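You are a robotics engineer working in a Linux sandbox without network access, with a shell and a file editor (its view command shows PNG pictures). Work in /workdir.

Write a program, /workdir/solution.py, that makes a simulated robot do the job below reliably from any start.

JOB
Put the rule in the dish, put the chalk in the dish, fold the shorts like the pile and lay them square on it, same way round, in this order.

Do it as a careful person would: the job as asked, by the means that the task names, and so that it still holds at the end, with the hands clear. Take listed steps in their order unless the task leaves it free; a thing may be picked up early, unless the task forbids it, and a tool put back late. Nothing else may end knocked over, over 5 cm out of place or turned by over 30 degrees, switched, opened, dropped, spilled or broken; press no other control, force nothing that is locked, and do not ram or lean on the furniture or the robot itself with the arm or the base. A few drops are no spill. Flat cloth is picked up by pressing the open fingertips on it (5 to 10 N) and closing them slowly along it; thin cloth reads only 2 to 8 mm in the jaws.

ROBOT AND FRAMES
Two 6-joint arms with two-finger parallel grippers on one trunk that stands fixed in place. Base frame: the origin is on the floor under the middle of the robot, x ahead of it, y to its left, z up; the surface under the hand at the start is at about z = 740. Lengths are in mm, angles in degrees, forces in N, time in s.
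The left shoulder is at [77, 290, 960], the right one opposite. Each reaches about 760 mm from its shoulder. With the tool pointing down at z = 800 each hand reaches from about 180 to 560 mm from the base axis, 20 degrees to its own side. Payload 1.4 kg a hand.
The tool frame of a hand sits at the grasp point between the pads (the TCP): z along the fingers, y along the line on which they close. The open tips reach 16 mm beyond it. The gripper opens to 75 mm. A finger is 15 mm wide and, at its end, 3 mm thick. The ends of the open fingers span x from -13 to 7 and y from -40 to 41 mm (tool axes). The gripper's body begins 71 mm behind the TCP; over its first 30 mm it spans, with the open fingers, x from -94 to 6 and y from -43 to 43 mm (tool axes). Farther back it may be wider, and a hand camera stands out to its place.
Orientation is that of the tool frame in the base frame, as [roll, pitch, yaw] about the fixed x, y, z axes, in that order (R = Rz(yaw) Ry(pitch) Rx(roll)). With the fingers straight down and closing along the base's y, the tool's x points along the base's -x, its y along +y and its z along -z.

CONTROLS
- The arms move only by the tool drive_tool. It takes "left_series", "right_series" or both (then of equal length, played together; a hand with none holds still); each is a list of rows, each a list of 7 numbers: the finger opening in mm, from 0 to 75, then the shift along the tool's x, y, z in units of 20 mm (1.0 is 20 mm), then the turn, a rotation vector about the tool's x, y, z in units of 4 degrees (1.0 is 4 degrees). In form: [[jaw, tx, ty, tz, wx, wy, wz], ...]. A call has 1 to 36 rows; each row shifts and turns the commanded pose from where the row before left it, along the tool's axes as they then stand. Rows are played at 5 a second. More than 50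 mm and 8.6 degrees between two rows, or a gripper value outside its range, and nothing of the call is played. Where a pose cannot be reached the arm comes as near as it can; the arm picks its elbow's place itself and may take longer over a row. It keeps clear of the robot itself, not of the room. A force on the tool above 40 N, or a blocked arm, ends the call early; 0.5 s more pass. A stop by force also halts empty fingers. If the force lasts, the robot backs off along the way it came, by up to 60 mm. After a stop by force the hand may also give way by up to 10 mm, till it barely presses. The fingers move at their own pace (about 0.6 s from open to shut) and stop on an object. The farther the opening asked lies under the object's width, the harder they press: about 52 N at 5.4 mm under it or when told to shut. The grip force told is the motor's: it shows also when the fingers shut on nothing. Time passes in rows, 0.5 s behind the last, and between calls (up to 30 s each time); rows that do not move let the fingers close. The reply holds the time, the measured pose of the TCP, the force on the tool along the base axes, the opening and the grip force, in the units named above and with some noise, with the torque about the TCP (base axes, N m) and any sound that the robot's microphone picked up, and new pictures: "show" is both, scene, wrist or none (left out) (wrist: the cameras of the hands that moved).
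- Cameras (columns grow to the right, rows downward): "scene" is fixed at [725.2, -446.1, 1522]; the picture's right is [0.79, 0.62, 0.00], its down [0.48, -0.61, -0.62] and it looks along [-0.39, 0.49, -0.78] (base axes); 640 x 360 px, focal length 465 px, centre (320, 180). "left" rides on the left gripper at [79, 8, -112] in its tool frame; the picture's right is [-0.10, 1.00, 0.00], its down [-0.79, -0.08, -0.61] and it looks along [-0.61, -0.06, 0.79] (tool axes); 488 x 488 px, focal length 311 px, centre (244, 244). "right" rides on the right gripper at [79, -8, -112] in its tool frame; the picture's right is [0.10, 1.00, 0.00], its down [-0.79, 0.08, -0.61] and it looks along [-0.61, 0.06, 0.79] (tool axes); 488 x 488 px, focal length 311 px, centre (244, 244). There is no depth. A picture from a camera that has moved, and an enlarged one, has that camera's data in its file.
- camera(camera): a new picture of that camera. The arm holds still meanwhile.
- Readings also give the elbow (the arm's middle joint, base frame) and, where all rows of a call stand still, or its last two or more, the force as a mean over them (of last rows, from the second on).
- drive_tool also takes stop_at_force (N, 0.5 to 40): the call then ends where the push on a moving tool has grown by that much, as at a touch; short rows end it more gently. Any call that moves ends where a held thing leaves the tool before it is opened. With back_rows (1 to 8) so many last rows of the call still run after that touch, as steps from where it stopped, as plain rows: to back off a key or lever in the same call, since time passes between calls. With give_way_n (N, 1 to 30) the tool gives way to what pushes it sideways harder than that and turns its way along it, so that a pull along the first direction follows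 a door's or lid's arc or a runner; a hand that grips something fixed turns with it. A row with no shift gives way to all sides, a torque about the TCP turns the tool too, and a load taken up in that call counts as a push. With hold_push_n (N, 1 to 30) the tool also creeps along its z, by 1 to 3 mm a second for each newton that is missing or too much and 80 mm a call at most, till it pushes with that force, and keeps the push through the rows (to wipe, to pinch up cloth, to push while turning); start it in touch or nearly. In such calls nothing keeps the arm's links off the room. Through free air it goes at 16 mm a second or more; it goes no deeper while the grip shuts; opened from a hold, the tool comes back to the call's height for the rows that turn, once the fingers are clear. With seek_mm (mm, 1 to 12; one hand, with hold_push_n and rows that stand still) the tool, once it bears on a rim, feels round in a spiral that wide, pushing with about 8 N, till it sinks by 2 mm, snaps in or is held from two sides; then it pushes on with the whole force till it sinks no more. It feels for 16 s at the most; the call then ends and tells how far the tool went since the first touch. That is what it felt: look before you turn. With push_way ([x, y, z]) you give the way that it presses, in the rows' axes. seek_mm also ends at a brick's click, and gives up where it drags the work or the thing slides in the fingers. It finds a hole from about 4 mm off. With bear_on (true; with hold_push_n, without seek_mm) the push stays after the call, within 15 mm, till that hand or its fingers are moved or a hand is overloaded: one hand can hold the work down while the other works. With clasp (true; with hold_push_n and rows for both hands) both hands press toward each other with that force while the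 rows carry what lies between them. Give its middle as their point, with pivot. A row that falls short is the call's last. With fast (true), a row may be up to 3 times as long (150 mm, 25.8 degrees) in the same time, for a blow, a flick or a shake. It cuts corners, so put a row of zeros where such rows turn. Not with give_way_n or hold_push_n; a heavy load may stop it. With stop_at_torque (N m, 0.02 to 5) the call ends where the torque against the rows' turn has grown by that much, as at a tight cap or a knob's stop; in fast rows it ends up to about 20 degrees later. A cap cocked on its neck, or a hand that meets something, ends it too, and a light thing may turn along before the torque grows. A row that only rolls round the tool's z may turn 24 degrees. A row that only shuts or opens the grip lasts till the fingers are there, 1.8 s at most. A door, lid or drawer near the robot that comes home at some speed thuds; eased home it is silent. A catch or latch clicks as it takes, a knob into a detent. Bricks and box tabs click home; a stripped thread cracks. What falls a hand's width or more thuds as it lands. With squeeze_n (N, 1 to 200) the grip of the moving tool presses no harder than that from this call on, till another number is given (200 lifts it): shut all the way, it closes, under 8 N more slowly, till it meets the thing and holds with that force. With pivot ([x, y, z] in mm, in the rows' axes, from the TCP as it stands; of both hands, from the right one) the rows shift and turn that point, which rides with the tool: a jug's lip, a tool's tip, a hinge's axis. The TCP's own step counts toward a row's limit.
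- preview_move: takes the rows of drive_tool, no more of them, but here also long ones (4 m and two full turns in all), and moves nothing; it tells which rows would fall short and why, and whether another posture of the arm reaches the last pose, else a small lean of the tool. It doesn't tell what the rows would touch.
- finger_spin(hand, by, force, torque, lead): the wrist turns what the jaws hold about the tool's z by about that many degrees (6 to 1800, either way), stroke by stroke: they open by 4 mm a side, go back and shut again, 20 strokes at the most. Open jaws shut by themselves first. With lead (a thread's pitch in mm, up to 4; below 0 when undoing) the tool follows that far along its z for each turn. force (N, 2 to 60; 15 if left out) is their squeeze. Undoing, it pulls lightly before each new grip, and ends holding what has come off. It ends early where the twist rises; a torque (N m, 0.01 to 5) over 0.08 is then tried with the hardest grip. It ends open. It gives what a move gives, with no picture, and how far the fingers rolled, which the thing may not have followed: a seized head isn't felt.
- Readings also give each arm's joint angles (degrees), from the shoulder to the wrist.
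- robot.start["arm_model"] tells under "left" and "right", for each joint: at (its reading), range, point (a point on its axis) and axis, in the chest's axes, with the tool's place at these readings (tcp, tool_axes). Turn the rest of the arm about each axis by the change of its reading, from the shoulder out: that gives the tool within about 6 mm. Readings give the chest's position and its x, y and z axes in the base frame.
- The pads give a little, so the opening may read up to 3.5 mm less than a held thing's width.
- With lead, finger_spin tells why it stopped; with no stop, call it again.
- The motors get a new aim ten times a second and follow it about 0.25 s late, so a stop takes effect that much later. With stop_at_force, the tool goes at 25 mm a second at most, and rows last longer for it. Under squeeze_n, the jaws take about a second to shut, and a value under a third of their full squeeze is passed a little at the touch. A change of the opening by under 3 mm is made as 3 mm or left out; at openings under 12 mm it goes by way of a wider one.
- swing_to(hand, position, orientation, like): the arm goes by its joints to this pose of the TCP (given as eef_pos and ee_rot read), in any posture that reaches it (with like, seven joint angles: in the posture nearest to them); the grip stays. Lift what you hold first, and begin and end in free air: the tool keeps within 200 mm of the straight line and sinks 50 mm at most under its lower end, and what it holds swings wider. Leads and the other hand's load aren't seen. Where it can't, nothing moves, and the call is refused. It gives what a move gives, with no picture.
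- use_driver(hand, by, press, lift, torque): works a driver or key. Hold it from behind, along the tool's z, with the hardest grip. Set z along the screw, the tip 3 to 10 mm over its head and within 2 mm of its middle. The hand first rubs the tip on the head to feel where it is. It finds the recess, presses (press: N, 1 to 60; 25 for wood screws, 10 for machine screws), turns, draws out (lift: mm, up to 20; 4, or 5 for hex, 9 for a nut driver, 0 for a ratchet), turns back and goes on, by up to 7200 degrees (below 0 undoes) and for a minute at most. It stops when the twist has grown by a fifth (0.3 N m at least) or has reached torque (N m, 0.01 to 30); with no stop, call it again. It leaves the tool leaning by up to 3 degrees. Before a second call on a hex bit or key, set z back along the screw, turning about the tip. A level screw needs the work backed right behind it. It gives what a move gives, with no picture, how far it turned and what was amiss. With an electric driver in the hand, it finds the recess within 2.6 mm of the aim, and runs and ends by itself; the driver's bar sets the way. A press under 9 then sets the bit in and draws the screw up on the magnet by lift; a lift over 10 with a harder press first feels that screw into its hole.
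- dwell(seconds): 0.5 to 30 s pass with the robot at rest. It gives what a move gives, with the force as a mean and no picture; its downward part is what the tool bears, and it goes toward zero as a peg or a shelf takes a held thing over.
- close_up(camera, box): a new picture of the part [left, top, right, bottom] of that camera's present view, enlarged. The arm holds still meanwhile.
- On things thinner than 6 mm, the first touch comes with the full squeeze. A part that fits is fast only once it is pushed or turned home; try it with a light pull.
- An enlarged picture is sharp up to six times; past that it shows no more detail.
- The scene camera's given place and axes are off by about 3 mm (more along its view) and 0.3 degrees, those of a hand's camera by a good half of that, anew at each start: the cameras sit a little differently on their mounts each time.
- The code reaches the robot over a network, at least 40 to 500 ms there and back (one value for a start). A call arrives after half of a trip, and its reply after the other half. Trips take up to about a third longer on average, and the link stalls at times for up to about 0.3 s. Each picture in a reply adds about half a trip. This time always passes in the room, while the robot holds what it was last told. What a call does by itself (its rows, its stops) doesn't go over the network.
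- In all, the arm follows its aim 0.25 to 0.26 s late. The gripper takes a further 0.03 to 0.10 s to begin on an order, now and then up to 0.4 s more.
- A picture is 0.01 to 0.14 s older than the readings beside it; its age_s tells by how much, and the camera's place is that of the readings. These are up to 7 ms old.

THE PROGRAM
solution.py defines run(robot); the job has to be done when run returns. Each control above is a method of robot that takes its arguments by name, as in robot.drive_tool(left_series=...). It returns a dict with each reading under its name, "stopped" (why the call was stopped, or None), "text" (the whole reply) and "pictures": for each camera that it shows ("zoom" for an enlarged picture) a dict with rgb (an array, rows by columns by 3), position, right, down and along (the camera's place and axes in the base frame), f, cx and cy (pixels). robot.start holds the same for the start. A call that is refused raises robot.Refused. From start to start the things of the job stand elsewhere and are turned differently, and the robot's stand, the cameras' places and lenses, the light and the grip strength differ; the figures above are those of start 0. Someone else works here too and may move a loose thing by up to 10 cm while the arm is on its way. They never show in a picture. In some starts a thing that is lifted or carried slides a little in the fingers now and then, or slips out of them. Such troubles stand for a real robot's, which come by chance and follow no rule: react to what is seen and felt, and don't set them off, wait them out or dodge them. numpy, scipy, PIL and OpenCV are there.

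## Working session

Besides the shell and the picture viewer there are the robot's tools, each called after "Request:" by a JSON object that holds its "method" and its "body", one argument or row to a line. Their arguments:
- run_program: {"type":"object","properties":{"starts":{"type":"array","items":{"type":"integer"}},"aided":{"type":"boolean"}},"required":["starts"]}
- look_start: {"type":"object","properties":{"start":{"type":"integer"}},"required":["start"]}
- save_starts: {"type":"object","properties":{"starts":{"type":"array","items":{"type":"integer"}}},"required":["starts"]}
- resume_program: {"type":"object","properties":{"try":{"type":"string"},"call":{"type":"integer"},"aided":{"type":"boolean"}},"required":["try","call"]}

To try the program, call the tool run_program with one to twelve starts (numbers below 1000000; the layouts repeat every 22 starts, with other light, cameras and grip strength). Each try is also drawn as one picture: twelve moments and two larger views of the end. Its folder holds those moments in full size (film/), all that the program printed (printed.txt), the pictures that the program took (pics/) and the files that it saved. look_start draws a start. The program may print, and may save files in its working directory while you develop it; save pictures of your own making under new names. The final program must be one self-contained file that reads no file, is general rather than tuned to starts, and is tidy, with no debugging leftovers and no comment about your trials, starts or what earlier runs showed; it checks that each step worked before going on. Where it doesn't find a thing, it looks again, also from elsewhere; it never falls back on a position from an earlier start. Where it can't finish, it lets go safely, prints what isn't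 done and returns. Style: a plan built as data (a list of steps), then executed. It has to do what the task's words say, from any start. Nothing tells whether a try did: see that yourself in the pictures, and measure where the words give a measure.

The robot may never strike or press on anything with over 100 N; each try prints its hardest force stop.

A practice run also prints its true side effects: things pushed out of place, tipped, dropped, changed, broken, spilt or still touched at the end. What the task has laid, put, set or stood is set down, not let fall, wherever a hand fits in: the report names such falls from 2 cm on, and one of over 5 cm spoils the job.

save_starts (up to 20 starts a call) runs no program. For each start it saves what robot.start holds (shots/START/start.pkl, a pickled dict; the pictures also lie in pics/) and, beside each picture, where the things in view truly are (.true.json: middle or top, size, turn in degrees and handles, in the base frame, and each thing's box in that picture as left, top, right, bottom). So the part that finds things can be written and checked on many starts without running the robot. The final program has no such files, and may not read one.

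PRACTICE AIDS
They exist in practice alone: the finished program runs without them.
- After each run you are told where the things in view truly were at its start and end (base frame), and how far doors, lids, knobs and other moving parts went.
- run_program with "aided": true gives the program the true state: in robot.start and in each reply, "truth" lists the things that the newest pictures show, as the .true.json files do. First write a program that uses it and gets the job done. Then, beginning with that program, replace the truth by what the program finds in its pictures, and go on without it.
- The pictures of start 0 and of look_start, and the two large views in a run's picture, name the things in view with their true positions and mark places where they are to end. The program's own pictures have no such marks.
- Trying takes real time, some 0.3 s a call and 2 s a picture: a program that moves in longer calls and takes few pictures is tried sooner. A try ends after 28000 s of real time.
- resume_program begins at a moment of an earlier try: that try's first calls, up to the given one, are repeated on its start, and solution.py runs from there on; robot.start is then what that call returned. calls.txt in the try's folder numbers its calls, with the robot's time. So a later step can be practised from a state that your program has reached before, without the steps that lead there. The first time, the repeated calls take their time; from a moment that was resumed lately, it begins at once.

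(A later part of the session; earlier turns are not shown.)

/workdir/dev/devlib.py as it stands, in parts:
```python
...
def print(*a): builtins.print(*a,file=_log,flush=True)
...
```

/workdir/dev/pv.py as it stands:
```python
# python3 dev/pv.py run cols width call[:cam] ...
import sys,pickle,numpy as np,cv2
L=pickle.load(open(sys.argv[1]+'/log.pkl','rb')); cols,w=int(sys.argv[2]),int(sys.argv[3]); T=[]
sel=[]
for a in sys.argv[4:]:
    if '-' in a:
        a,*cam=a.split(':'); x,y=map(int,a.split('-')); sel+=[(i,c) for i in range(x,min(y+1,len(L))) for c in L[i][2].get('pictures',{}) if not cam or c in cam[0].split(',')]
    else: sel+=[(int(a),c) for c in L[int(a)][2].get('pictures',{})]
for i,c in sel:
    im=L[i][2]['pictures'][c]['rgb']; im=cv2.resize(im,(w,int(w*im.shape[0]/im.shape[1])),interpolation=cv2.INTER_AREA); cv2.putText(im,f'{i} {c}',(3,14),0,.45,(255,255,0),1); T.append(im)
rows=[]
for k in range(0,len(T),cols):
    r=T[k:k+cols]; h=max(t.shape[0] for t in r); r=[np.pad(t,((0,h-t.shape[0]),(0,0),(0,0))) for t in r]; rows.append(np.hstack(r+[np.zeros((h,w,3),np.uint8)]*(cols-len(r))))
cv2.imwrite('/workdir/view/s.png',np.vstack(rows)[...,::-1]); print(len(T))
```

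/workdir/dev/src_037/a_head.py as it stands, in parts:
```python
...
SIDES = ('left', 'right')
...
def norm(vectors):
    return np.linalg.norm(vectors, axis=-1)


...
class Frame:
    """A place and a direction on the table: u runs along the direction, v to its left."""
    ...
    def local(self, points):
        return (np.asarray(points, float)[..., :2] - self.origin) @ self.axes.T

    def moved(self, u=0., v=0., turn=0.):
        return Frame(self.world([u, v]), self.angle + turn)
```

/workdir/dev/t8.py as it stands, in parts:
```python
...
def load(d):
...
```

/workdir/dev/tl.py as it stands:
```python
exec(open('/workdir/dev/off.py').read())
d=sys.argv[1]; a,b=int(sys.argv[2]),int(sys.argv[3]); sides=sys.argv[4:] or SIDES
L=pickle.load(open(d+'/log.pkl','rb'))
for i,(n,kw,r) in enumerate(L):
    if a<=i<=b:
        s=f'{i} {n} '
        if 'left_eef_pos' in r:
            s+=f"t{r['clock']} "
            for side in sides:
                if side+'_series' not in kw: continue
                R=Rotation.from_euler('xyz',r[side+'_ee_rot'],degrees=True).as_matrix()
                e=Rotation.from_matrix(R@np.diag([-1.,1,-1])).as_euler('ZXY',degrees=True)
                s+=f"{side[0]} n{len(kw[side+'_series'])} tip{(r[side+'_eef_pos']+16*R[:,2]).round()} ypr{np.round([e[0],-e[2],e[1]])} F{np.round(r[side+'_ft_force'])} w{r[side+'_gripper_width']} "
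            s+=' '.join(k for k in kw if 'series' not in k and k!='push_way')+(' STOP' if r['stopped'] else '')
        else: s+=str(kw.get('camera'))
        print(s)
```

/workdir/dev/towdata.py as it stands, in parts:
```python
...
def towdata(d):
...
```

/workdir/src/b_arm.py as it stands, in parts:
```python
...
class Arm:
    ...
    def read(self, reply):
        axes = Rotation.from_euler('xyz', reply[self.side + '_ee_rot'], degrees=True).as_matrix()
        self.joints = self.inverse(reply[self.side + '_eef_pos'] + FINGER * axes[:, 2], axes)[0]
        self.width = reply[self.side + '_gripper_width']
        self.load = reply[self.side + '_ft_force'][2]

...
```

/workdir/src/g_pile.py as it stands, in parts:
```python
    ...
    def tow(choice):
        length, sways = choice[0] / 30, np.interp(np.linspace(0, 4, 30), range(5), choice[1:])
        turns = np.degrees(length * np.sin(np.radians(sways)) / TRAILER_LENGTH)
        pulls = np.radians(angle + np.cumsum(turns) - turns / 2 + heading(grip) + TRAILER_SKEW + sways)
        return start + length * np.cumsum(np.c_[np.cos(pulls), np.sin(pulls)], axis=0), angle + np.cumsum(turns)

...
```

View /workdir/view/s1.png

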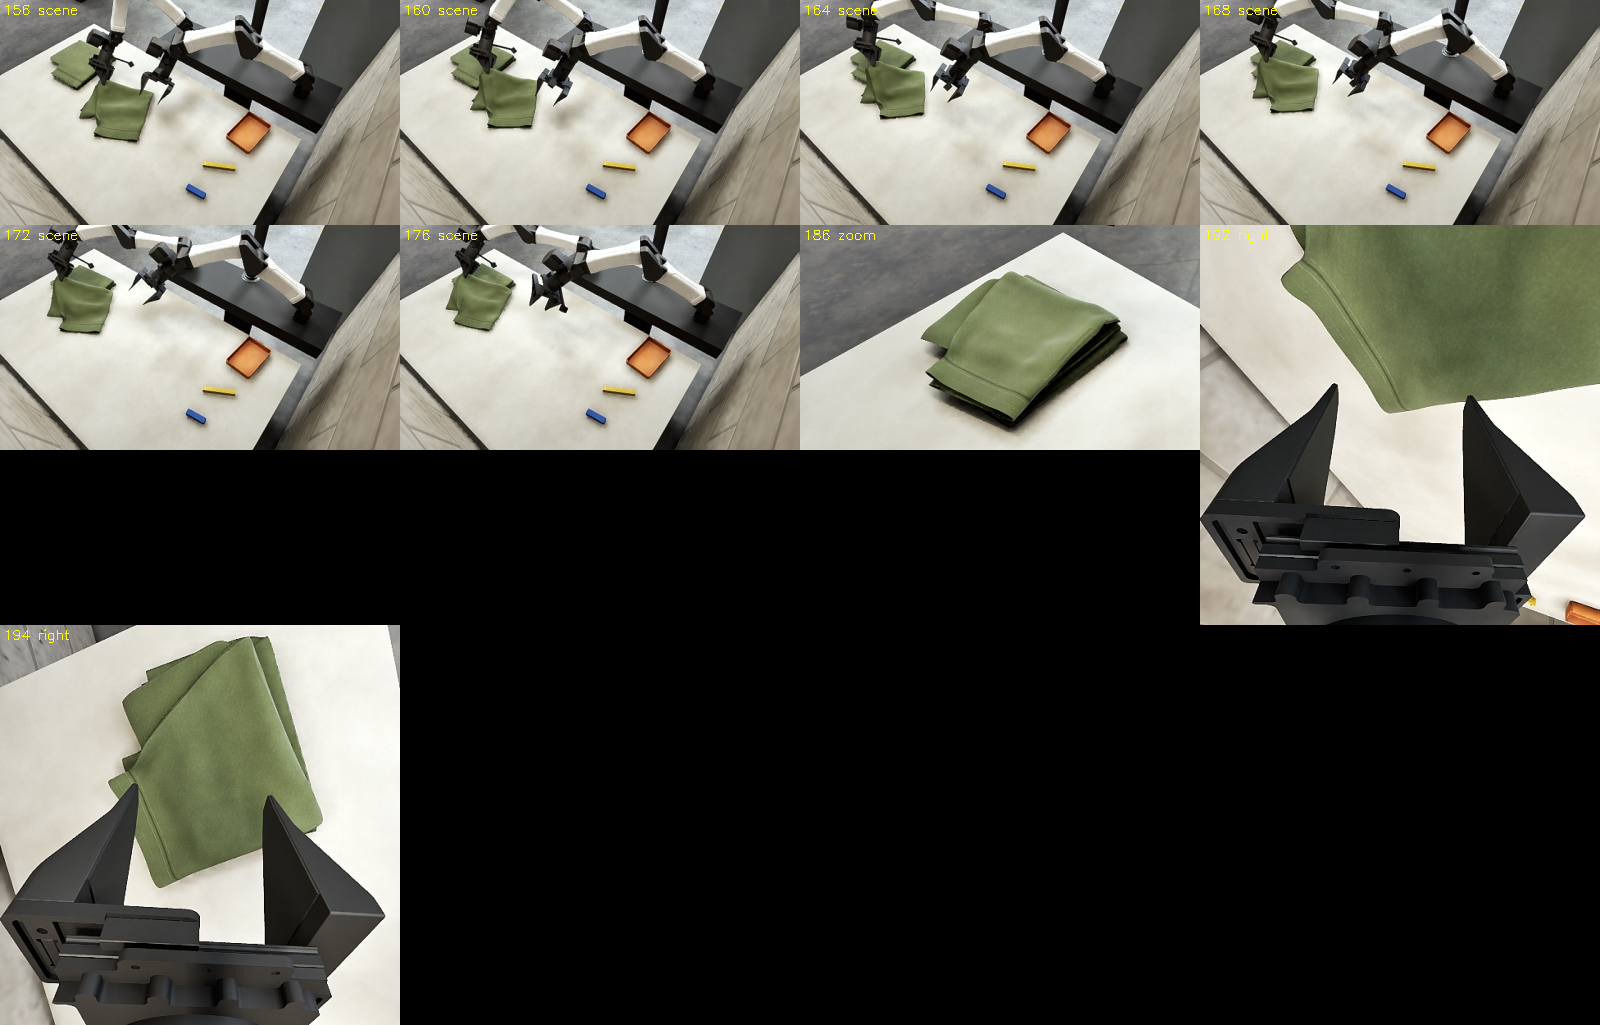

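View /workdir/view/s.png

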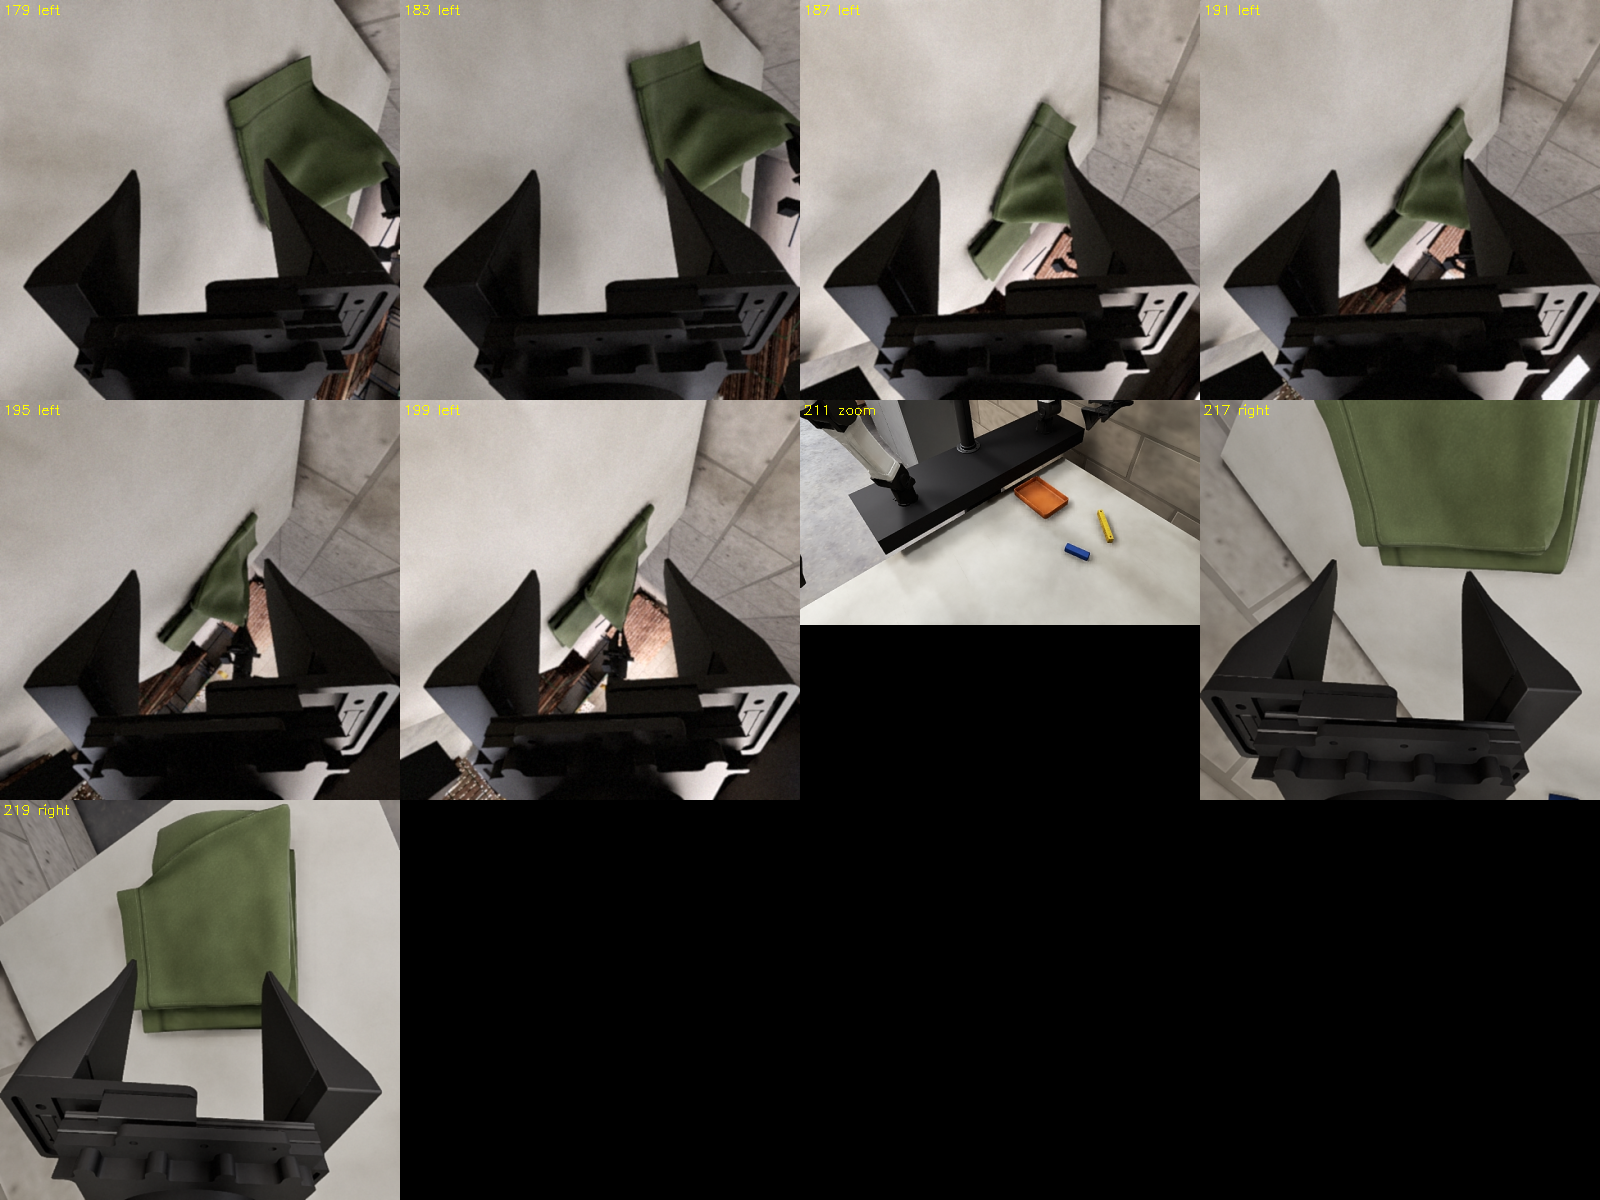

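```bash
cd /workdir && cat dev/towdata.py dev/towfit.py; python3 - <<'E'
import pickle,numpy as np
np.set_printoptions(precision=0,suppress=True)
for d in ('038_start46','038_start15'):
    L=pickle.load(open('runs/'+d+'/log.pkl','rb')); last=None
    for i,(n,kw,r) in enumerate(L):
        for t in r.get('truth',[]):
            if t['name']=='folded shorts' and t['centre'][2]>756 and (t['centre'],t['yaw'])!=last:
                last=(t['centre'],t['yaw']); print(d,i,last, r.get('true_tips',{}).get('right',[0])[0])
L=pickle.load(open('runs/038_start12/log.pkl','rb'))
for i in range(160,201):
    p=L[i][2].get('pictures',{}).get('left')
    if p: print(i,p['true_place'])
E
grep -A1 -B1 "^measure_pile" runs/038*/my.txt | grep -E "track|measure_pile F" | cut -c6-150
```

```text
exec(open('/workdir/dev/ol.py').read())
def towdata(d):
    L=pickle.load(open(d+'/log.pkl','rb')); out=[]; T={}; tip=None; started=False
    txt=open(d+'/my.txt').read()
    import re
    m=re.search(r'checkpoint fold_across call (\d+)',txt) or re.search(r'checkpoint S2 call (\d+)',txt)
    if not m: return None
    n0=int(m.group(1)); pile=None
    for i,(n,kw,r) in enumerate(L):
        for t in r.get('truth',[]):
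            if t['name']=='folded shorts' and t['centre'][2]>756: pile=Frame(t['centre'][:2],t['yaw']+90).moved(139,158.5)
        t=[t for t in r.get('truth',[]) if t['name']=='work shorts']
        if 'true_tips' in r: tip=r['true_tips']['right'][0]; w=r['right_gripper_width']
        if i>=n0 and t and n=='drive_tool' and ('right_series' in kw or i==n0) and w<20:
            out.append((i,tip,np.array(t[0]['own_corners']+[t[0]['neck']]),np.array(t[0]['corners']),np.array(t[0]['centre'])))
    return pile,out
if __name__=='__main__':
  for d in sys.argv[1:]:
    r=towdata(d)
    if not r: continue
    pile,out=r; print(d,pile)
    for i,tip,own,cor,cen in out:
        f=Frame(own[4,:2],heading(own[4]-own[2])-90)
        print(i,'tip',pile.local(tip).round(),round(tip[2]),'neck',pile.local(own[4]).round(),own[4,2],'ang %.1f'%(f.angle-pile.angle),'grip',f.local(tip).round(),'cor',f.local(cor).round().astype(int).tolist(),'hems',f.local(own[:2]).round().astype(int).tolist())
import sys
A=sys.argv[1:]; sys.argv=sys.argv[:1]
exec(open('/workdir/dev/towdata.py').read())
R=[]
for d in A:
    r=towdata(d)
    if not r: continue
    pile,out=r; print(d,pile)
    for a,b in zip(out,out[1:]):
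        g0,g1=pile.local(a[1]),pile.local(b[1]); n0,n1=pile.local(a[2][4]),pile.local(b[2][4])
        t0,t1=heading(n0-g0),heading(n1-g1); f=Frame(g0,(t0+t1)/2); m=f.local(g1)
        mn=f.local(n1)-f.local(n0)
        if norm(m)>15:
            R.append([*(g0+g1)/2,(t0+t1)/2,-m[0],-m[1],t1-t0,norm(n1-g1),b[1][2]-740]); print('   ',np.array(R[-1]),'res %.1f'%((t1-t0)-np.degrees(-m[1]/185)))
R=np.array(R); np.save('/tmp/R.npy',R)
for lo,hi in ((100,400),(0,100),(-60,0),(-120,-60),(-170,-120),(-300,-170)):
    m=(R[:,1]>lo)&(R[:,1]<=hi); X=R[m][:,3:5]; c=np.linalg.lstsq(X,np.radians(R[m,5]),rcond=None)[0]
    print(lo,hi,m.sum(),'L %.0f'%(1/c[1]),'bias deg %.1f'%np.degrees(np.arctan(c[0]/c[1])),'rms %.2f'%np.degrees(np.std(X@c-np.radians(R[m,5]))))
038_start46 1 ([474.0, -753.0, 764.0], -83.0) [ 271. -601.  979.]
038_start46 170 ([474.0, -754.0, 764.0], -83.0) [ 530. -731.  844.]
038_start46 173 ([465.0, -765.0, 764.0], -87.0) [ 492. -776.  818.]
038_start15 1 ([430.0, -796.0, 764.0], -89.0) [ 268. -598.  981.]
038_start15 181 ([427.0, -799.0, 764.0], -90.0) [ 397. -821.  811.]
163 [ 518.  -24. 1016.]
167 [ 517.  -64. 1021.]
171 [ 516.  -68. 1001.]
175 [ 515. -122. 1031.]
179 [ 535. -109. 1014.]
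183 [ 467. -156. 1034.]
187 [483. -99. 973.]
191 [522. -84. 949.]
195 [582. -74. 922.]
199 [505. -98. 928.]
038_start0/my.txt-   track 131 F(520.2 -617.9 0.6) -> F(514.9 -618.1 2.8) sd [1.2 0.7 0.2] z 760.3 truth [[-234, 303], [-252, 302], [234, 366], [
038_start0/my.txt:measure_pile F(456.8 -24.6 -4.2) (F(517.9 -618.0 3.8), np.float64(274.6523818243767), np.float64(768.3494177801482))
038_start12/my.txt-   track 134 F(603.4 -717.0 -21.1) -> F(591.4 -713.6 -18.8) sd [1.4 0.8 0.2] z 772.3 truth [[-431, 262], [-445, 260], [-20, 51
038_start12/my.txt:measure_pile F(450.1 -16.8 -2.1) (F(594.2 -714.6 -17.8), np.float64(260.71613930374224), np.float64(780.2737025794609))
038_start15/my.txt-   track 123 F(563.7 -640.1 -0.6) -> F(563.8 -639.8 -0.3) sd [1.  0.6 0.2] z 759.9 truth [[-315, 311], [-326, 303], [159, 395]
038_start15/my.txt:measure_pile F(447.4 -29.8 -3.6) (F(566.8 -639.8 0.7), np.float64(274.43857499171196), np.float64(767.8806943675758))
038_start18/my.txt-   track 134 F(647.6 -463.7 -9.9) -> F(644.9 -461.0 -8.4) sd [1.  0.7 0.2] z 758.4 truth [[-329, 83], [-382, 51], [90, 192], [
038_start18/my.txt:measure_pile F(489.3 -57.6 -5.9) (F(647.9 -461.5 -7.4), np.float64(275.56277739280057), np.float64(766.3634078757514))
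038_start3/my.txt-   track 121 F(537.9 -649.2 2.1) -> F(533.9 -648.9 4.0) sd [1.2 0.6 0.2] z 757.0 truth [[-250, 357], [-269, 345], [222, 404], [
038_start3/my.txt:measure_pile F(443.0 -21.4 -3.0) (F(536.9 -648.7 5.0), np.float64(275.73639906338525), np.float64(765.0138896353226))
038_start46/my.txt-   track 123 F(591.0 -586.7 5.1) -> F(589.8 -586.0 5.5) sd [1.2 0.7 0.2] z 762.0 truth [[-287, 315], [-309, 302], [183, 345], 
038_start46/my.txt:measure_pile F(459.2 -12.6 -4.0) (F(592.8 -585.8 6.5), np.float64(274.785830601087), np.float64(769.992572020711))
```

```bash
cd /workdir && cat > dev/tow2.py <<'E'
import sys
A=sys.argv[1:]; sys.argv=sys.argv[:1]
exec(open('/workdir/dev/towdata.py').read())
D={}
for d in A:
    try: r=towdata(d)
    except Exception as e: continue
    if not r or len(r[1])<6: continue
    pile,out=r
    L=pickle.load(open(d+'/log.pkl','rb'))
    pile=[Frame(t['centre'][:2],t['yaw']+90).moved(139,158.5) for n,kw,r in L for t in r.get('truth',[]) if t['name']=='folded shorts' and t['centre'][2]>756][0]
    D[d]=np.array([[*pile.local(t),t[2]-740,*pile.local(o[4]),o[4,2]-740,*pile.local(o[0]),*pile.local(o[1]),*pile.local(o[2])] for i,t,o,c,ce in out])
pickle.dump(D,open('/tmp/tow.pkl','wb'))
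for d,R in D.items():
    print(d, 'len', np.round(norm(R[:,3:5]-R[:,:2])).astype(int).tolist()); 
    t=np.degrees(np.arctan2(*(R[:,3:5]-R[:,:2]).T[::-1])); res=[]
    for k in range(len(R)-1):
        m=Frame(R[k,:2],(t[k]+t[k+1])/2).local(R[k+1,:2]); 
        res.append(t[k+1]-t[k]-np.degrees((-m[1]*np.cos(.105)+m[0]*np.sin(.105))/210))
    print('    v  ',np.round(R[:,1]).astype(int).tolist()); print('    h  ',np.round(R[:,2]).astype(int).tolist()); print('    res',np.round(res).astype(int).tolist())
E
python3 dev/tow2.py runs/037_start{15,33,46} runs/038_start{0,3,12,15,18,46} runs/036_start6; grep -h TUNE runs/037_start{15,33,46}/my.txt | cut -c70-
```

```text
runs/037_start15 len [347, 356, 357, 357, 344, 321, 323, 323, 333, 347, 354, 357, 361, 360, 359]
    v   [361, 310, 241, 174, 115, 47, -15, -76, -132, -174, -181, -198, -225, -226, -231]
    h   [20, 24, 25, 29, 63, 103, 107, 109, 107, 80, 73, 70, 54, 54, 56]
    res [-1, -1, -2, -1, 1, 1, -2, -6, -4, -1, 1, 0, 0, 0]
runs/037_start33 len [345, 357, 359, 357, 354, 344, 337, 341, 345, 353, 354, 359, 361, 361, 359, 358]
    v   [371, 324, 253, 186, 128, 58, -11, -76, -130, -164, -182, -189, -230, -233, -245, -241]
    h   [22, 21, 24, 26, 42, 70, 83, 83, 87, 70, 74, 62, 51, 52, 59, 54]
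    res [-1, -3, -3, -3, -2, 0, -1, -5, -3, 1, 0, -2, 0, 0, 0]
runs/037_start46 len [352, 362, 362, 359, 349, 346, 353, 354, 355, 364, 365, 367, 365, 365, 365, 365]
    v   [315, 245, 177, 116, 46, -25, -82, -143, -182, -204, -199, -213, -249, -250, -251, -252]
    h   [19, 25, 27, 50, 77, 82, 76, 79, 66, 59, 53, 59, 51, 50, 56, 56]
    res [-2, -2, -2, -3, -1, -1, -3, -1, -1, 1, 0, -1, 0, 0, 0]
runs/038_start0 len [342, 350, 348, 345, 320, 308, 309, 321, 340, 348, 351, 353, 354, 353]
    v   [332, 263, 197, 138, 68, -5, -73, -123, -172, -196, -214, -234, -234, -237]
    h   [20, 23, 26, 47, 91, 111, 112, 114, 84, 63, 52, 51, 49, 57]
    res [0, -1, 0, 1, 4, 4, -3, -3, -1, -1, -1, 0, 0]
runs/038_start3 len [343, 356, 356, 355, 346, 306, 288, 299, 312, 340, 359, 363, 363, 364, 361]
    v   [367, 318, 248, 183, 128, 57, -16, -72, -124, -162, -205, -217, -217, -218, -221]
    h   [19, 24, 24, 25, 60, 116, 141, 139, 143, 108, 64, 50, 53, 51, 64]
    res [-1, -1, -1, 0, 1, 2, 0, -2, 0, 0, 0, 2, 0, 0]
runs/038_start12 len [324, 329, 328, 329, 326, 313, 282, 263, 266, 274, 300, 324, 331, 335, 332, 334, 335, 333]
    v   [378, 327, 280, 219, 163, 110, 52, 2, -55, -109, -159, -185, -201, -222, -270, -268, -269, -274]
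    h   [21, 24, 25, 23, 35, 76, 122, 136, 144, 132, 108, 91, 78, 69, 67, 62, 62, 70]
    res [0, -1, -1, -1, 0, -6, -8, -8, -11, -6, 0, 2, 0, -2, 0, 0, 0]
runs/038_start15 len [332, 334, 336, 333, 320, 299, 307, 311, 322, 335, 338, 342, 343, 344, 344, 346, 343]
    v   [350, 299, 230, 166, 93, 31, -29, -83, -141, -172, -183, -189, -207, -245, -245, -244, -248]
    h   [20, 24, 25, 36, 76, 114, 110, 107, 101, 75, 71, 65, 67, 52, 51, 48, 58]
    res [0, 0, 0, 1, 2, -1, -3, -4, -3, -1, 3, 0, -1, 0, 0, 0]
runs/038_start18 len [337, 315, 304, 310, 322, 343, 341, 345, 348, 355, 355, 356, 356]
    v   [124, 53, -5, -66, -128, -182, -203, -212, -225, -266, -265, -265, -265]
    h   [21, 97, 113, 113, 111, 69, 54, 50, 44, 49, 48, 48, 52]
    res [-1, 0, 0, -3, -3, -1, -2, 0, -2, 0, 0, 0]
runs/038_start46 len [342, 347, 346, 341, 325, 315, 324, 332, 344, 349, 350, 354, 354, 355]
    v   [322, 250, 184, 124, 54, -22, -85, -144, -183, -209, -216, -249, -251, -254]
    h   [19, 24, 24, 54, 98, 111, 107, 104, 78, 69, 61, 55, 55, 56]
    res [0, 0, 1, 2, 3, -1, -4, -1, 0, 1, 2, 0, 0]
runs/036_start6 len [350, 356, 356, 357, 354, 354, 356, 355, 353, 356, 357, 355, 353, 353, 353, 351, 353]
    v   [276, 229, 159, 101, 49, -10, -68, -117, -168, -199, -204, -222, -192, -207, -203, -196, -200]
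    h   [21, 25, 27, 33, 44, 50, 54, 46, 51, 43, 44, 43, 44, 49, 49, 46, 54]
    res [-1, -1, 0, 1, 1, 0, -2, -4, -2, 1, 2, 5, 5, 0, 1, 0]
 -30, 'h': 26, 'lift': 120}
 -30, 'h': 26, 'lift': 90}
 -30, 'h': 26, 'lift': 90}
```

```bash
cd /workdir && python3 dev/tl.py runs/038_start0 90 106 | cut -c1-220; python3 dev/tl.py runs/038_start18 76 106 | cut -c1-220; python3 dev/pv.py runs/038_start18 3 520 71 74 77 85 94-97 105-108:zoom
```

```text
90 drive_tool t166.9 l n12 tip[334. 146. 985.] ypr[ -4.  -6. -48.] F[-4. -1. -2.] w3.8 r n12 tip[670.  70. 901.] ypr[-4. 52. 30.] F[ 2.  1. -0.] w3.8 
91 drive_tool t170.6 l n15 tip[ 299. -162.  898.] ypr[ -2.  -8. -64.] F[-2.  4.  1.] w3.8 r n15 tip[ 661. -144.  846.] ypr[ -5.  41. -13.] F[-10.  -5.  -2.] w3.8 
92 camera left
93 camera right
94 camera scene
95 drive_tool t174.7 l n13 tip[ 302. -283.  764.] ypr[ -1.  -5. -51.] F[-2.  7.  4.] w3.8 r n13 tip[ 663. -206.  755.] ypr[ -2.  36. -27.] F[-12.  -4.   4.] w3.8 
96 drive_tool t176.2 l n4 tip[ 302. -283.  764.] ypr[ -1.  -5. -51.] F[-2.  6.  3.] w3.8 r n4 tip[ 663. -206.  755.] ypr[ -2.  36. -27.] F[-12.  -2.   4.] w3.8 
97 drive_tool t177.6 l n4 tip[ 300. -282.  762.] ypr[ -1.  -5. -51.] F[ 7. -5. -1.] w3.8 r n4 tip[ 664. -207.  760.] ypr[ -2.  35. -27.] F[1. 2. 0.] w3.8 
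98 drive_tool t179.0 l n4 tip[ 299. -281.  762.] ypr[ -1.  -5. -51.] F[ 8. -5. -1.] w3.8 r n4 tip[ 666. -206.  764.] ypr[ -1.  35. -28.] F[-11.  -3.   2.] w3.8 
99 drive_tool t179.9 l n4 tip[ 297. -282.  766.] ypr[ -1.  -5. -52.] F[-3.  6.  3.] w29.8 r n4 tip[ 667. -205.  762.] ypr[ -2.  35. -27.] F[ 7.  2. -2.] w29.8  STOP
100 drive_tool t182.7 l n10 tip[ 285. -345.  807.] ypr[ -1.  -6. -51.] F[ 2. -2. -2.] w29.8 r n10 tip[ 665. -287.  808.] ypr[ -3.  37. -27.] F[ 1.  0. -2.] w29.8 
101 drive_tool t184.5 l n5 tip[ 294. -299.  913.] ypr[  0.  -6. -50.] F[-2.  1. -3.] w29.8 r n5 tip[ 631. -262.  921.] ypr[ -1.  37. -27.] F[ 1.  0. -3.] w29.8 
102 drive_tool t189.2 l n20 tip[292. 294. 998.] ypr[ 2. 13. -0.] F[2. 0. 2.] w74.9 r n20 tip[ 270. -603.  987.] ypr[-50.  14.  -2.] F[ 2. -5.  2.] w74.9 
103 close_up scene
104 drive_tool t190.2 l n1 tip[290. 296. 998.] ypr[ 2. 12.  0.] F[3. 0. 2.] w74.9 
105 drive_tool t193.1 r n11 tip[ 334. -303.  937.] ypr[-97. -21.  -6.] F[ 4. -2.  0.] w74.9 
106 camera right
76 drive_tool t159.8 l n6 tip[363. 208. 858.] ypr[-3. -6.  1.] F[-4.  1. -1.] w75.0 
77 camera left
78 drive_tool t162.3 l n7 tip[376. 196. 758.] ypr[-5. -6.  0.] F[-4.  2.  1.] w56.1 
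79 drive_tool t163.6 l n3 tip[378. 196. 749.] ypr[-5. -6.  0.] F[-0.  1.  2.] w56.1 hold_push_n
80 drive_tool t164.9 l n3 tip[377. 196. 742.] ypr[-5. -6.  0.] F[0. 0. 4.] w56.1 hold_push_n
81 drive_tool t166.3 l n3 tip[377. 196. 741.] ypr[-5. -6.  0.] F[-2.  1. 11.] w55.8 hold_push_n
82 drive_tool t171.4 l n5 tip[374. 190. 742.] ypr[-5. -7. -2.] F[ 2. -1. 11.] w8.7 squeeze_n hold_push_n
83 drive_tool t173.2 l n3 tip[377. 193. 761.] ypr[-5. -6. -1.] F[ 4. -2. -2.] w4.3 
84 drive_tool t179.6 r n28 tip[597.  73. 855.] ypr[14. 48. -0.] F[-8. -7. -1.] w75.0 
85 camera right
86 drive_tool t182.0 r n7 tip[635.  77. 767.] ypr[12. 50.  5.] F[-8. -6.  2.] w56.1 
87 drive_tool t183.6 r n4 tip[643.  83. 776.] ypr[12. 51.  5.] F[-9. -6.  2.] w56.1 
88 drive_tool t184.9 r n3 tip[642.  82. 766.] ypr[12. 51.  5.] F[-8. -5.  3.] w56.1 hold_push_n
89 drive_tool t186.2 r n3 tip[646.  85. 764.] ypr[12. 52.  6.] F[-7. -5.  6.] w56.1 hold_push_n
90 drive_tool t191.3 r n5 tip[662.  93. 762.] ypr[11. 57.  8.] F[3. 2. 9.] w3.4 squeeze_n hold_push_n
91 drive_tool t192.7 r n3 tip[652.  86. 766.] ypr[12. 53.  6.] F[0. 0. 1.] w3.4 
92 drive_tool t195.6 l n11 tip[354. 150. 977.] ypr[ -4.  -1. -45.] F[ 6. -2. -3.] w4.0 r n11 tip[670.  90. 898.] ypr[-2. 54. 32.] F[-6.  1. -0.] w3.4 
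93 drive_tool t199.6 l n15 tip[ 329. -169.  903.] ypr[  0.  -3. -64.] F[4. 5. 2.] w4.0 r n15 tip[ 652. -144.  831.] ypr[ -4.  37. -12.] F[-7. -2.  1.] w3.4 
94 camera left
95 camera right
96 camera scene
97 drive_tool t204.1 l n14 tip[ 371. -302.  767.] ypr[  6.   1. -51.] F[ 5. 20.  3.] w4.0 r n14 tip[ 681. -224.  756.] ypr[ -0.  38. -35.] F[-12. -13.   9.] w3.1 
98 drive_tool t205.7 l n4 tip[ 368. -300.  763.] ypr[  7.  -0. -50.] F[10. 10.  3.] w4.0 r n4 tip[ 681. -224.  756.] ypr[ -0.  38. -35.] F[-13. -11.   7.] w3.1 
99 drive_tool t207.1 l n4 tip[ 378. -298.  761.] ypr[ 12.  -2. -51.] F[6. 1. 1.] w4.0 r n4 tip[ 676. -219.  761.] ypr[  2.  35. -35.] F[ 5.  0. -5.] w3.1  STOP
100 drive_tool t209.1 l n6 tip[ 308. -306.  784.] ypr[  6. -10. -49.] F[ 4. -8. -3.] w29.8 r n6 tip[ 696. -200.  796.] ypr[ -3.  45. -29.] F[ 8.  3. -1.] w30.1 
101 drive_tool t210.6 l n4 tip[ 316. -307.  791.] ypr[  6. -10. -50.] F[-1. -1.  0.] w29.8 r n4 tip[ 690. -201.  788.] ypr[ -3.  45. -29.] F[11.  3. -1.] w30.1 
102 drive_tool t212.1 l n4 tip[ 317. -306.  788.] ypr[  6. -10. -50.] F[-6.  8.  2.] w29.8 r n4 tip[ 689. -201.  788.] ypr[ -3.  45. -29.] F[10.  4. -2.] w30.1 
103 drive_tool t214.3 l n9 tip[ 292. -339.  782.] ypr[  6. -11. -49.] F[ 3. -5. -2.] w29.8 r n9 tip[ 688. -276.  797.] ypr[ -4.  45. -28.] F[ 7.  2. -2.] w30.1 
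104 drive_tool t216.1 l n5 tip[ 306. -295.  891.] ypr[  6. -10. -50.] F[ 0. -1. -3.] w29.8 r n5 tip[ 653. -250.  905.] ypr[ -3.  47. -28.] F[ 1. -1. -2.] w30.1 
105 drive_tool t220.6 l n19 tip[292. 297. 999.] ypr[ 5. 12. -0.] F[ 2. -1.  1.] w74.4 r n19 tip[ 273. -618.  986.] ypr[-49.  17.  -2.] F[ 3. -4.  3.] w74.7 
106 close_up scene
8
```

View /workdir/view/s.png

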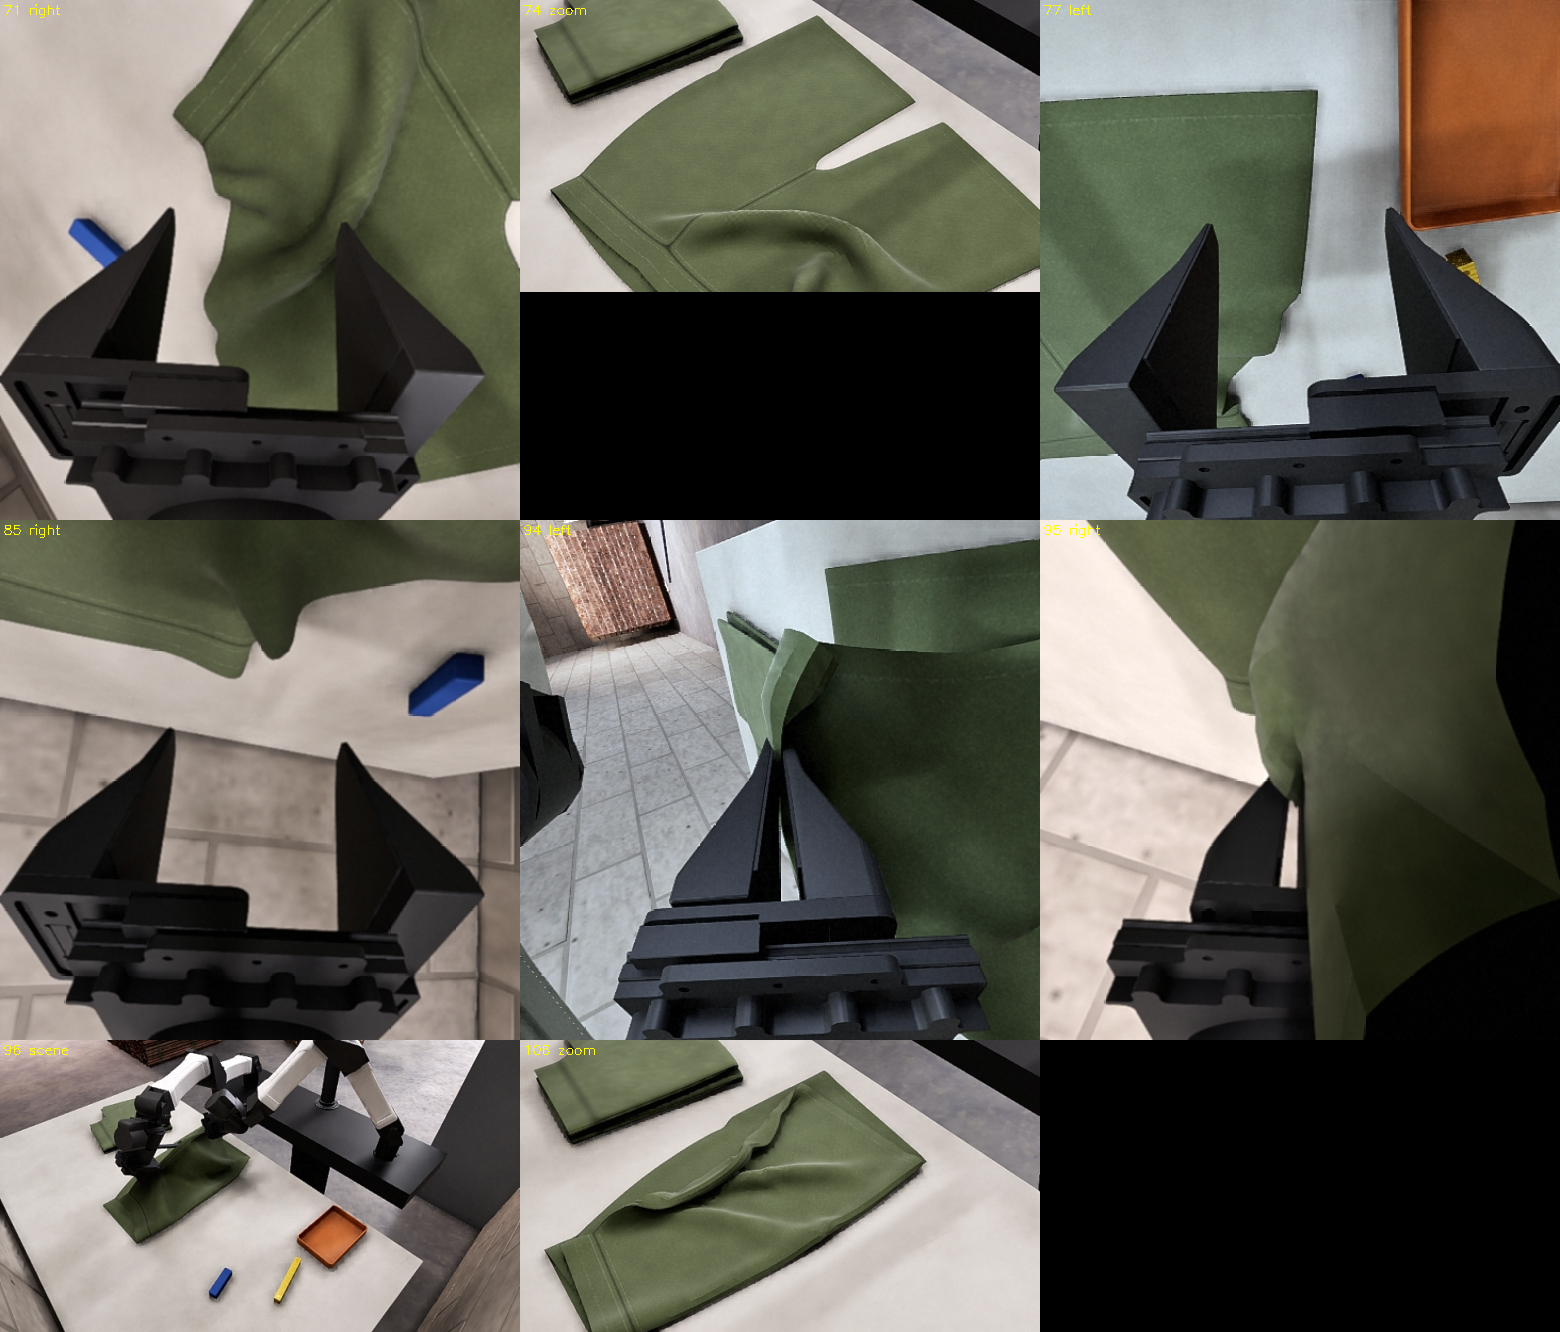

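```bash
cd /workdir && cat > dev/ct.py <<'E'
# truth corners over calls: python3 dev/ct.py run a b
exec(open('/workdir/dev/off.py').read())
L=pickle.load(open(sys.argv[1]+'/log.pkl','rb')); last=None
for i in range(int(sys.argv[2]),min(int(sys.argv[3])+1,len(L))):
    n,kw,r=L[i]; t=[t for t in r.get('truth',[]) if t['name']=='work shorts']
    if t:
        P=np.array(t[0]['own_corners']+[t[0]['neck']])
        if last is None or np.abs(P-last).max()>3:
            tp=r.get('true_tips'); print(i,(P-[0,0,740]).astype(int).tolist(),*([(tp[s][0]-[0,0,740]).round() for s in SIDES] if tp else [])); last=P
E
grep -E "lack|S1|halved|  ! " runs/037_start18/my.txt | cut -c1-200; python3 dev/ct.py runs/037_start18 55 150;  python3 dev/pv.py runs/037_start18 3 520 60-150:scene,zoom; python3 dev/ct.py runs/038_start13 55 90
```

```text
   lack [100   0] (np.float64(186.0632233042599), 100) F(466.0 -105.8 -5.2)
   lack [20  0] (np.float64(170.0632233042599), 20) F(411.6 -94.6 2.1)
   lack [0 0] (np.float64(186.0632233042599), 0) F(392.7 -94.1 4.9)
S1 result hem [ 81.4 -68.7] waist [26.  27.7] z [760. 743. 745. 756.] top 776.0
halved [-230.5 -322.1] [298.4  14.8] [np.float64(-11.673107529931986), np.float64(-18.614403897215773), np.float64(-21.91462963624091)]
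locate_halved F(439.9 -25.9 5.1) None
== checkpoint locate_halved call 142 clock 290.8 real 544
  ! call 243 stopped in row 2 (right hand): the force on the tool passed its limit at 40 N (the readings are from after the stop); the commanded pose is now the measured one []
55 [[309, 227, 6], [253, -405, 6], [741, -328, 7], [775, 63, 11], [759, -131, 2]] [293. 302. 258.] [ 269. -602.  240.]
66 [[255, 228, 4], [248, -418, 2], [719, -291, 5], [717, 83, 10], [714, -96, 2]] [377.   9.   1.] [ 273. -602.  240.]
67 [[224, 226, 3], [248, -422, 3], [708, -280, 5], [697, 100, 10], [700, -83, 2]] [354.  14.   2.] [ 273. -603.  240.]
84 [[216, 223, 1], [247, -423, 2], [706, -276, 5], [690, 103, 10], [695, -79, 2]] [355.  12.   2.] [ 274. -601.  241.]
85 [[207, 215, -31], [245, -426, 3], [700, -265, 5], [672, 115, 10], [683, -69, 2]] [337.  13.   2.] [ 274. -601.  241.]
104 [[213, 216, -12], [244, -425, 5], [694, -262, 5], [669, 124, 10], [680, -65, 2]] [249. 188.   1.] [ 271. -600.  237.]
105 [[227, 228, 5], [240, -419, 4], [690, -259, 5], [669, 125, 10], [677, -63, 2]] [254. 193.  20.] [ 271. -600.  238.]
111 [[227, 229, 6], [232, -411, 4], [689, -259, 5], [672, 126, 10], [679, -63, 2]] [254. 194.  21.] [567. 142.   5.]
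112 [[228, 230, 6], [231, -379, 4], [703, -234, 5], [673, 159, 9], [691, -36, 2]] [255. 195.  20.] [576. 146.   3.]
113 [[227, 231, 6], [231, -380, 4], [704, -233, 5], [662, 161, 8], [690, -34, 2]] [253. 195.  21.] [568. 142.  11.]
114 [[295, 149, 206], [224, -325, 4], [705, -224, 5], [695, 137, 110], [709, -26, 8]] [315. 131. 244.] [626. 100. 153.]
115 [[313, -168, 115], [228, -313, 4], [711, -211, 5], [724, -97, 65], [715, -12, 3]] [ 325. -184.  156.] [ 645. -132.   99.]
119 [[325, -265, 14], [231, -307, 4], [719, -227, 5], [732, -189, 31], [729, -28, 5]] [ 354. -297.   23.] [ 665. -184.    8.]
121 [[317, -267, 18], [232, -306, 4], [720, -228, 5], [732, -191, 33], [731, -30, 5]] [ 350. -295.   16.] [ 666. -184.   11.]
122 [[315, -267, 18], [232, -306, 4], [719, -229, 5], [730, -189, 37], [731, -30, 5]] [ 348. -297.   16.] [ 663. -181.   15.]
123 [[303, -282, 24], [230, -305, 3], [719, -229, 5], [739, -198, 18], [731, -30, 2]] [ 338. -298.   32.] [ 671. -176.   33.]
125 [[305, -284, 29], [230, -305, 3], [719, -229, 5], [739, -198, 18], [731, -30, 2]] [ 344. -299.   41.] [ 669. -178.   37.]
126 [[320, -362, 20], [230, -305, 3], [719, -229, 5], [741, -198, 16], [731, -30, 2]] [ 328. -337.   65.] [ 678. -258.   59.]
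3
55 [[309, 127, 6], [253, -505, 6], [741, -429, 7], [775, -37, 11], [759, -231, 2]] [643. -23. 172.] [ 271. -603.  241.]
67 [[316, 130, 3], [255, -500, 5], [741, -428, 6], [781, -37, 10], [761, -230, 2]] [292. 298. 260.] [661. -35.   3.]
68 [[318, 131, 3], [255, -499, 4], [744, -426, 5], [773, -34, 10], [761, -228, 2]] [292. 298. 260.] [650. -39.   3.]
69 [[321, 131, 5], [255, -499, 4], [744, -423, 5], [753, -30, 10], [757, -224, 2]] [292. 298. 260.] [634. -47.   1.]
70 [[321, 131, 4], [255, -499, 4], [744, -422, 5], [748, -30, 10], [756, -223, 2]] [292. 298. 260.] [630. -48.   1.]
71 [[318, 131, 4], [255, -499, 4], [743, -424, 5], [767, -33, 10], [759, -227, 2]] [292. 298. 260.] [635. -46.  35.]
76 [[328, 136, 3], [258, -489, 4], [745, -426, 5], [790, -35, 9], [768, -228, 2]] [292. 299. 260.] [662. -31.   1.]
77 [[329, 136, 3], [258, -489, 4], [746, -425, 5], [786, -33, 10], [768, -227, 2]] [292. 299. 260.] [654. -35.   4.]
78 [[330, 137, 4], [258, -489, 4], [748, -423, 5], [775, -30, 10], [767, -225, 2]] [291. 299. 260.] [646. -39.   6.]
80 [[331, 137, 4], [258, -489, 4], [748, -421, 5], [766, -29, 10], [765, -223, 2]] [291. 299. 260.] [636. -43.   3.]
81 [[331, 137, 4], [258, -489, 4], [748, -420, 5], [754, -28, 10], [763, -221, 2]] [291. 299. 260.] [626. -48.   2.]
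83 [[332, 137, 4], [258, -489, 4], [748, -421, 5], [771, -29, 9], [764, -223, 2]] [291. 299. 260.] [617. -54.  40.]
88 [[329, 138, 4], [259, -488, 5], [748, -422, 5], [787, -33, 9], [767, -226, 2]] [291. 299. 260.] [650. -36.   2.]
```

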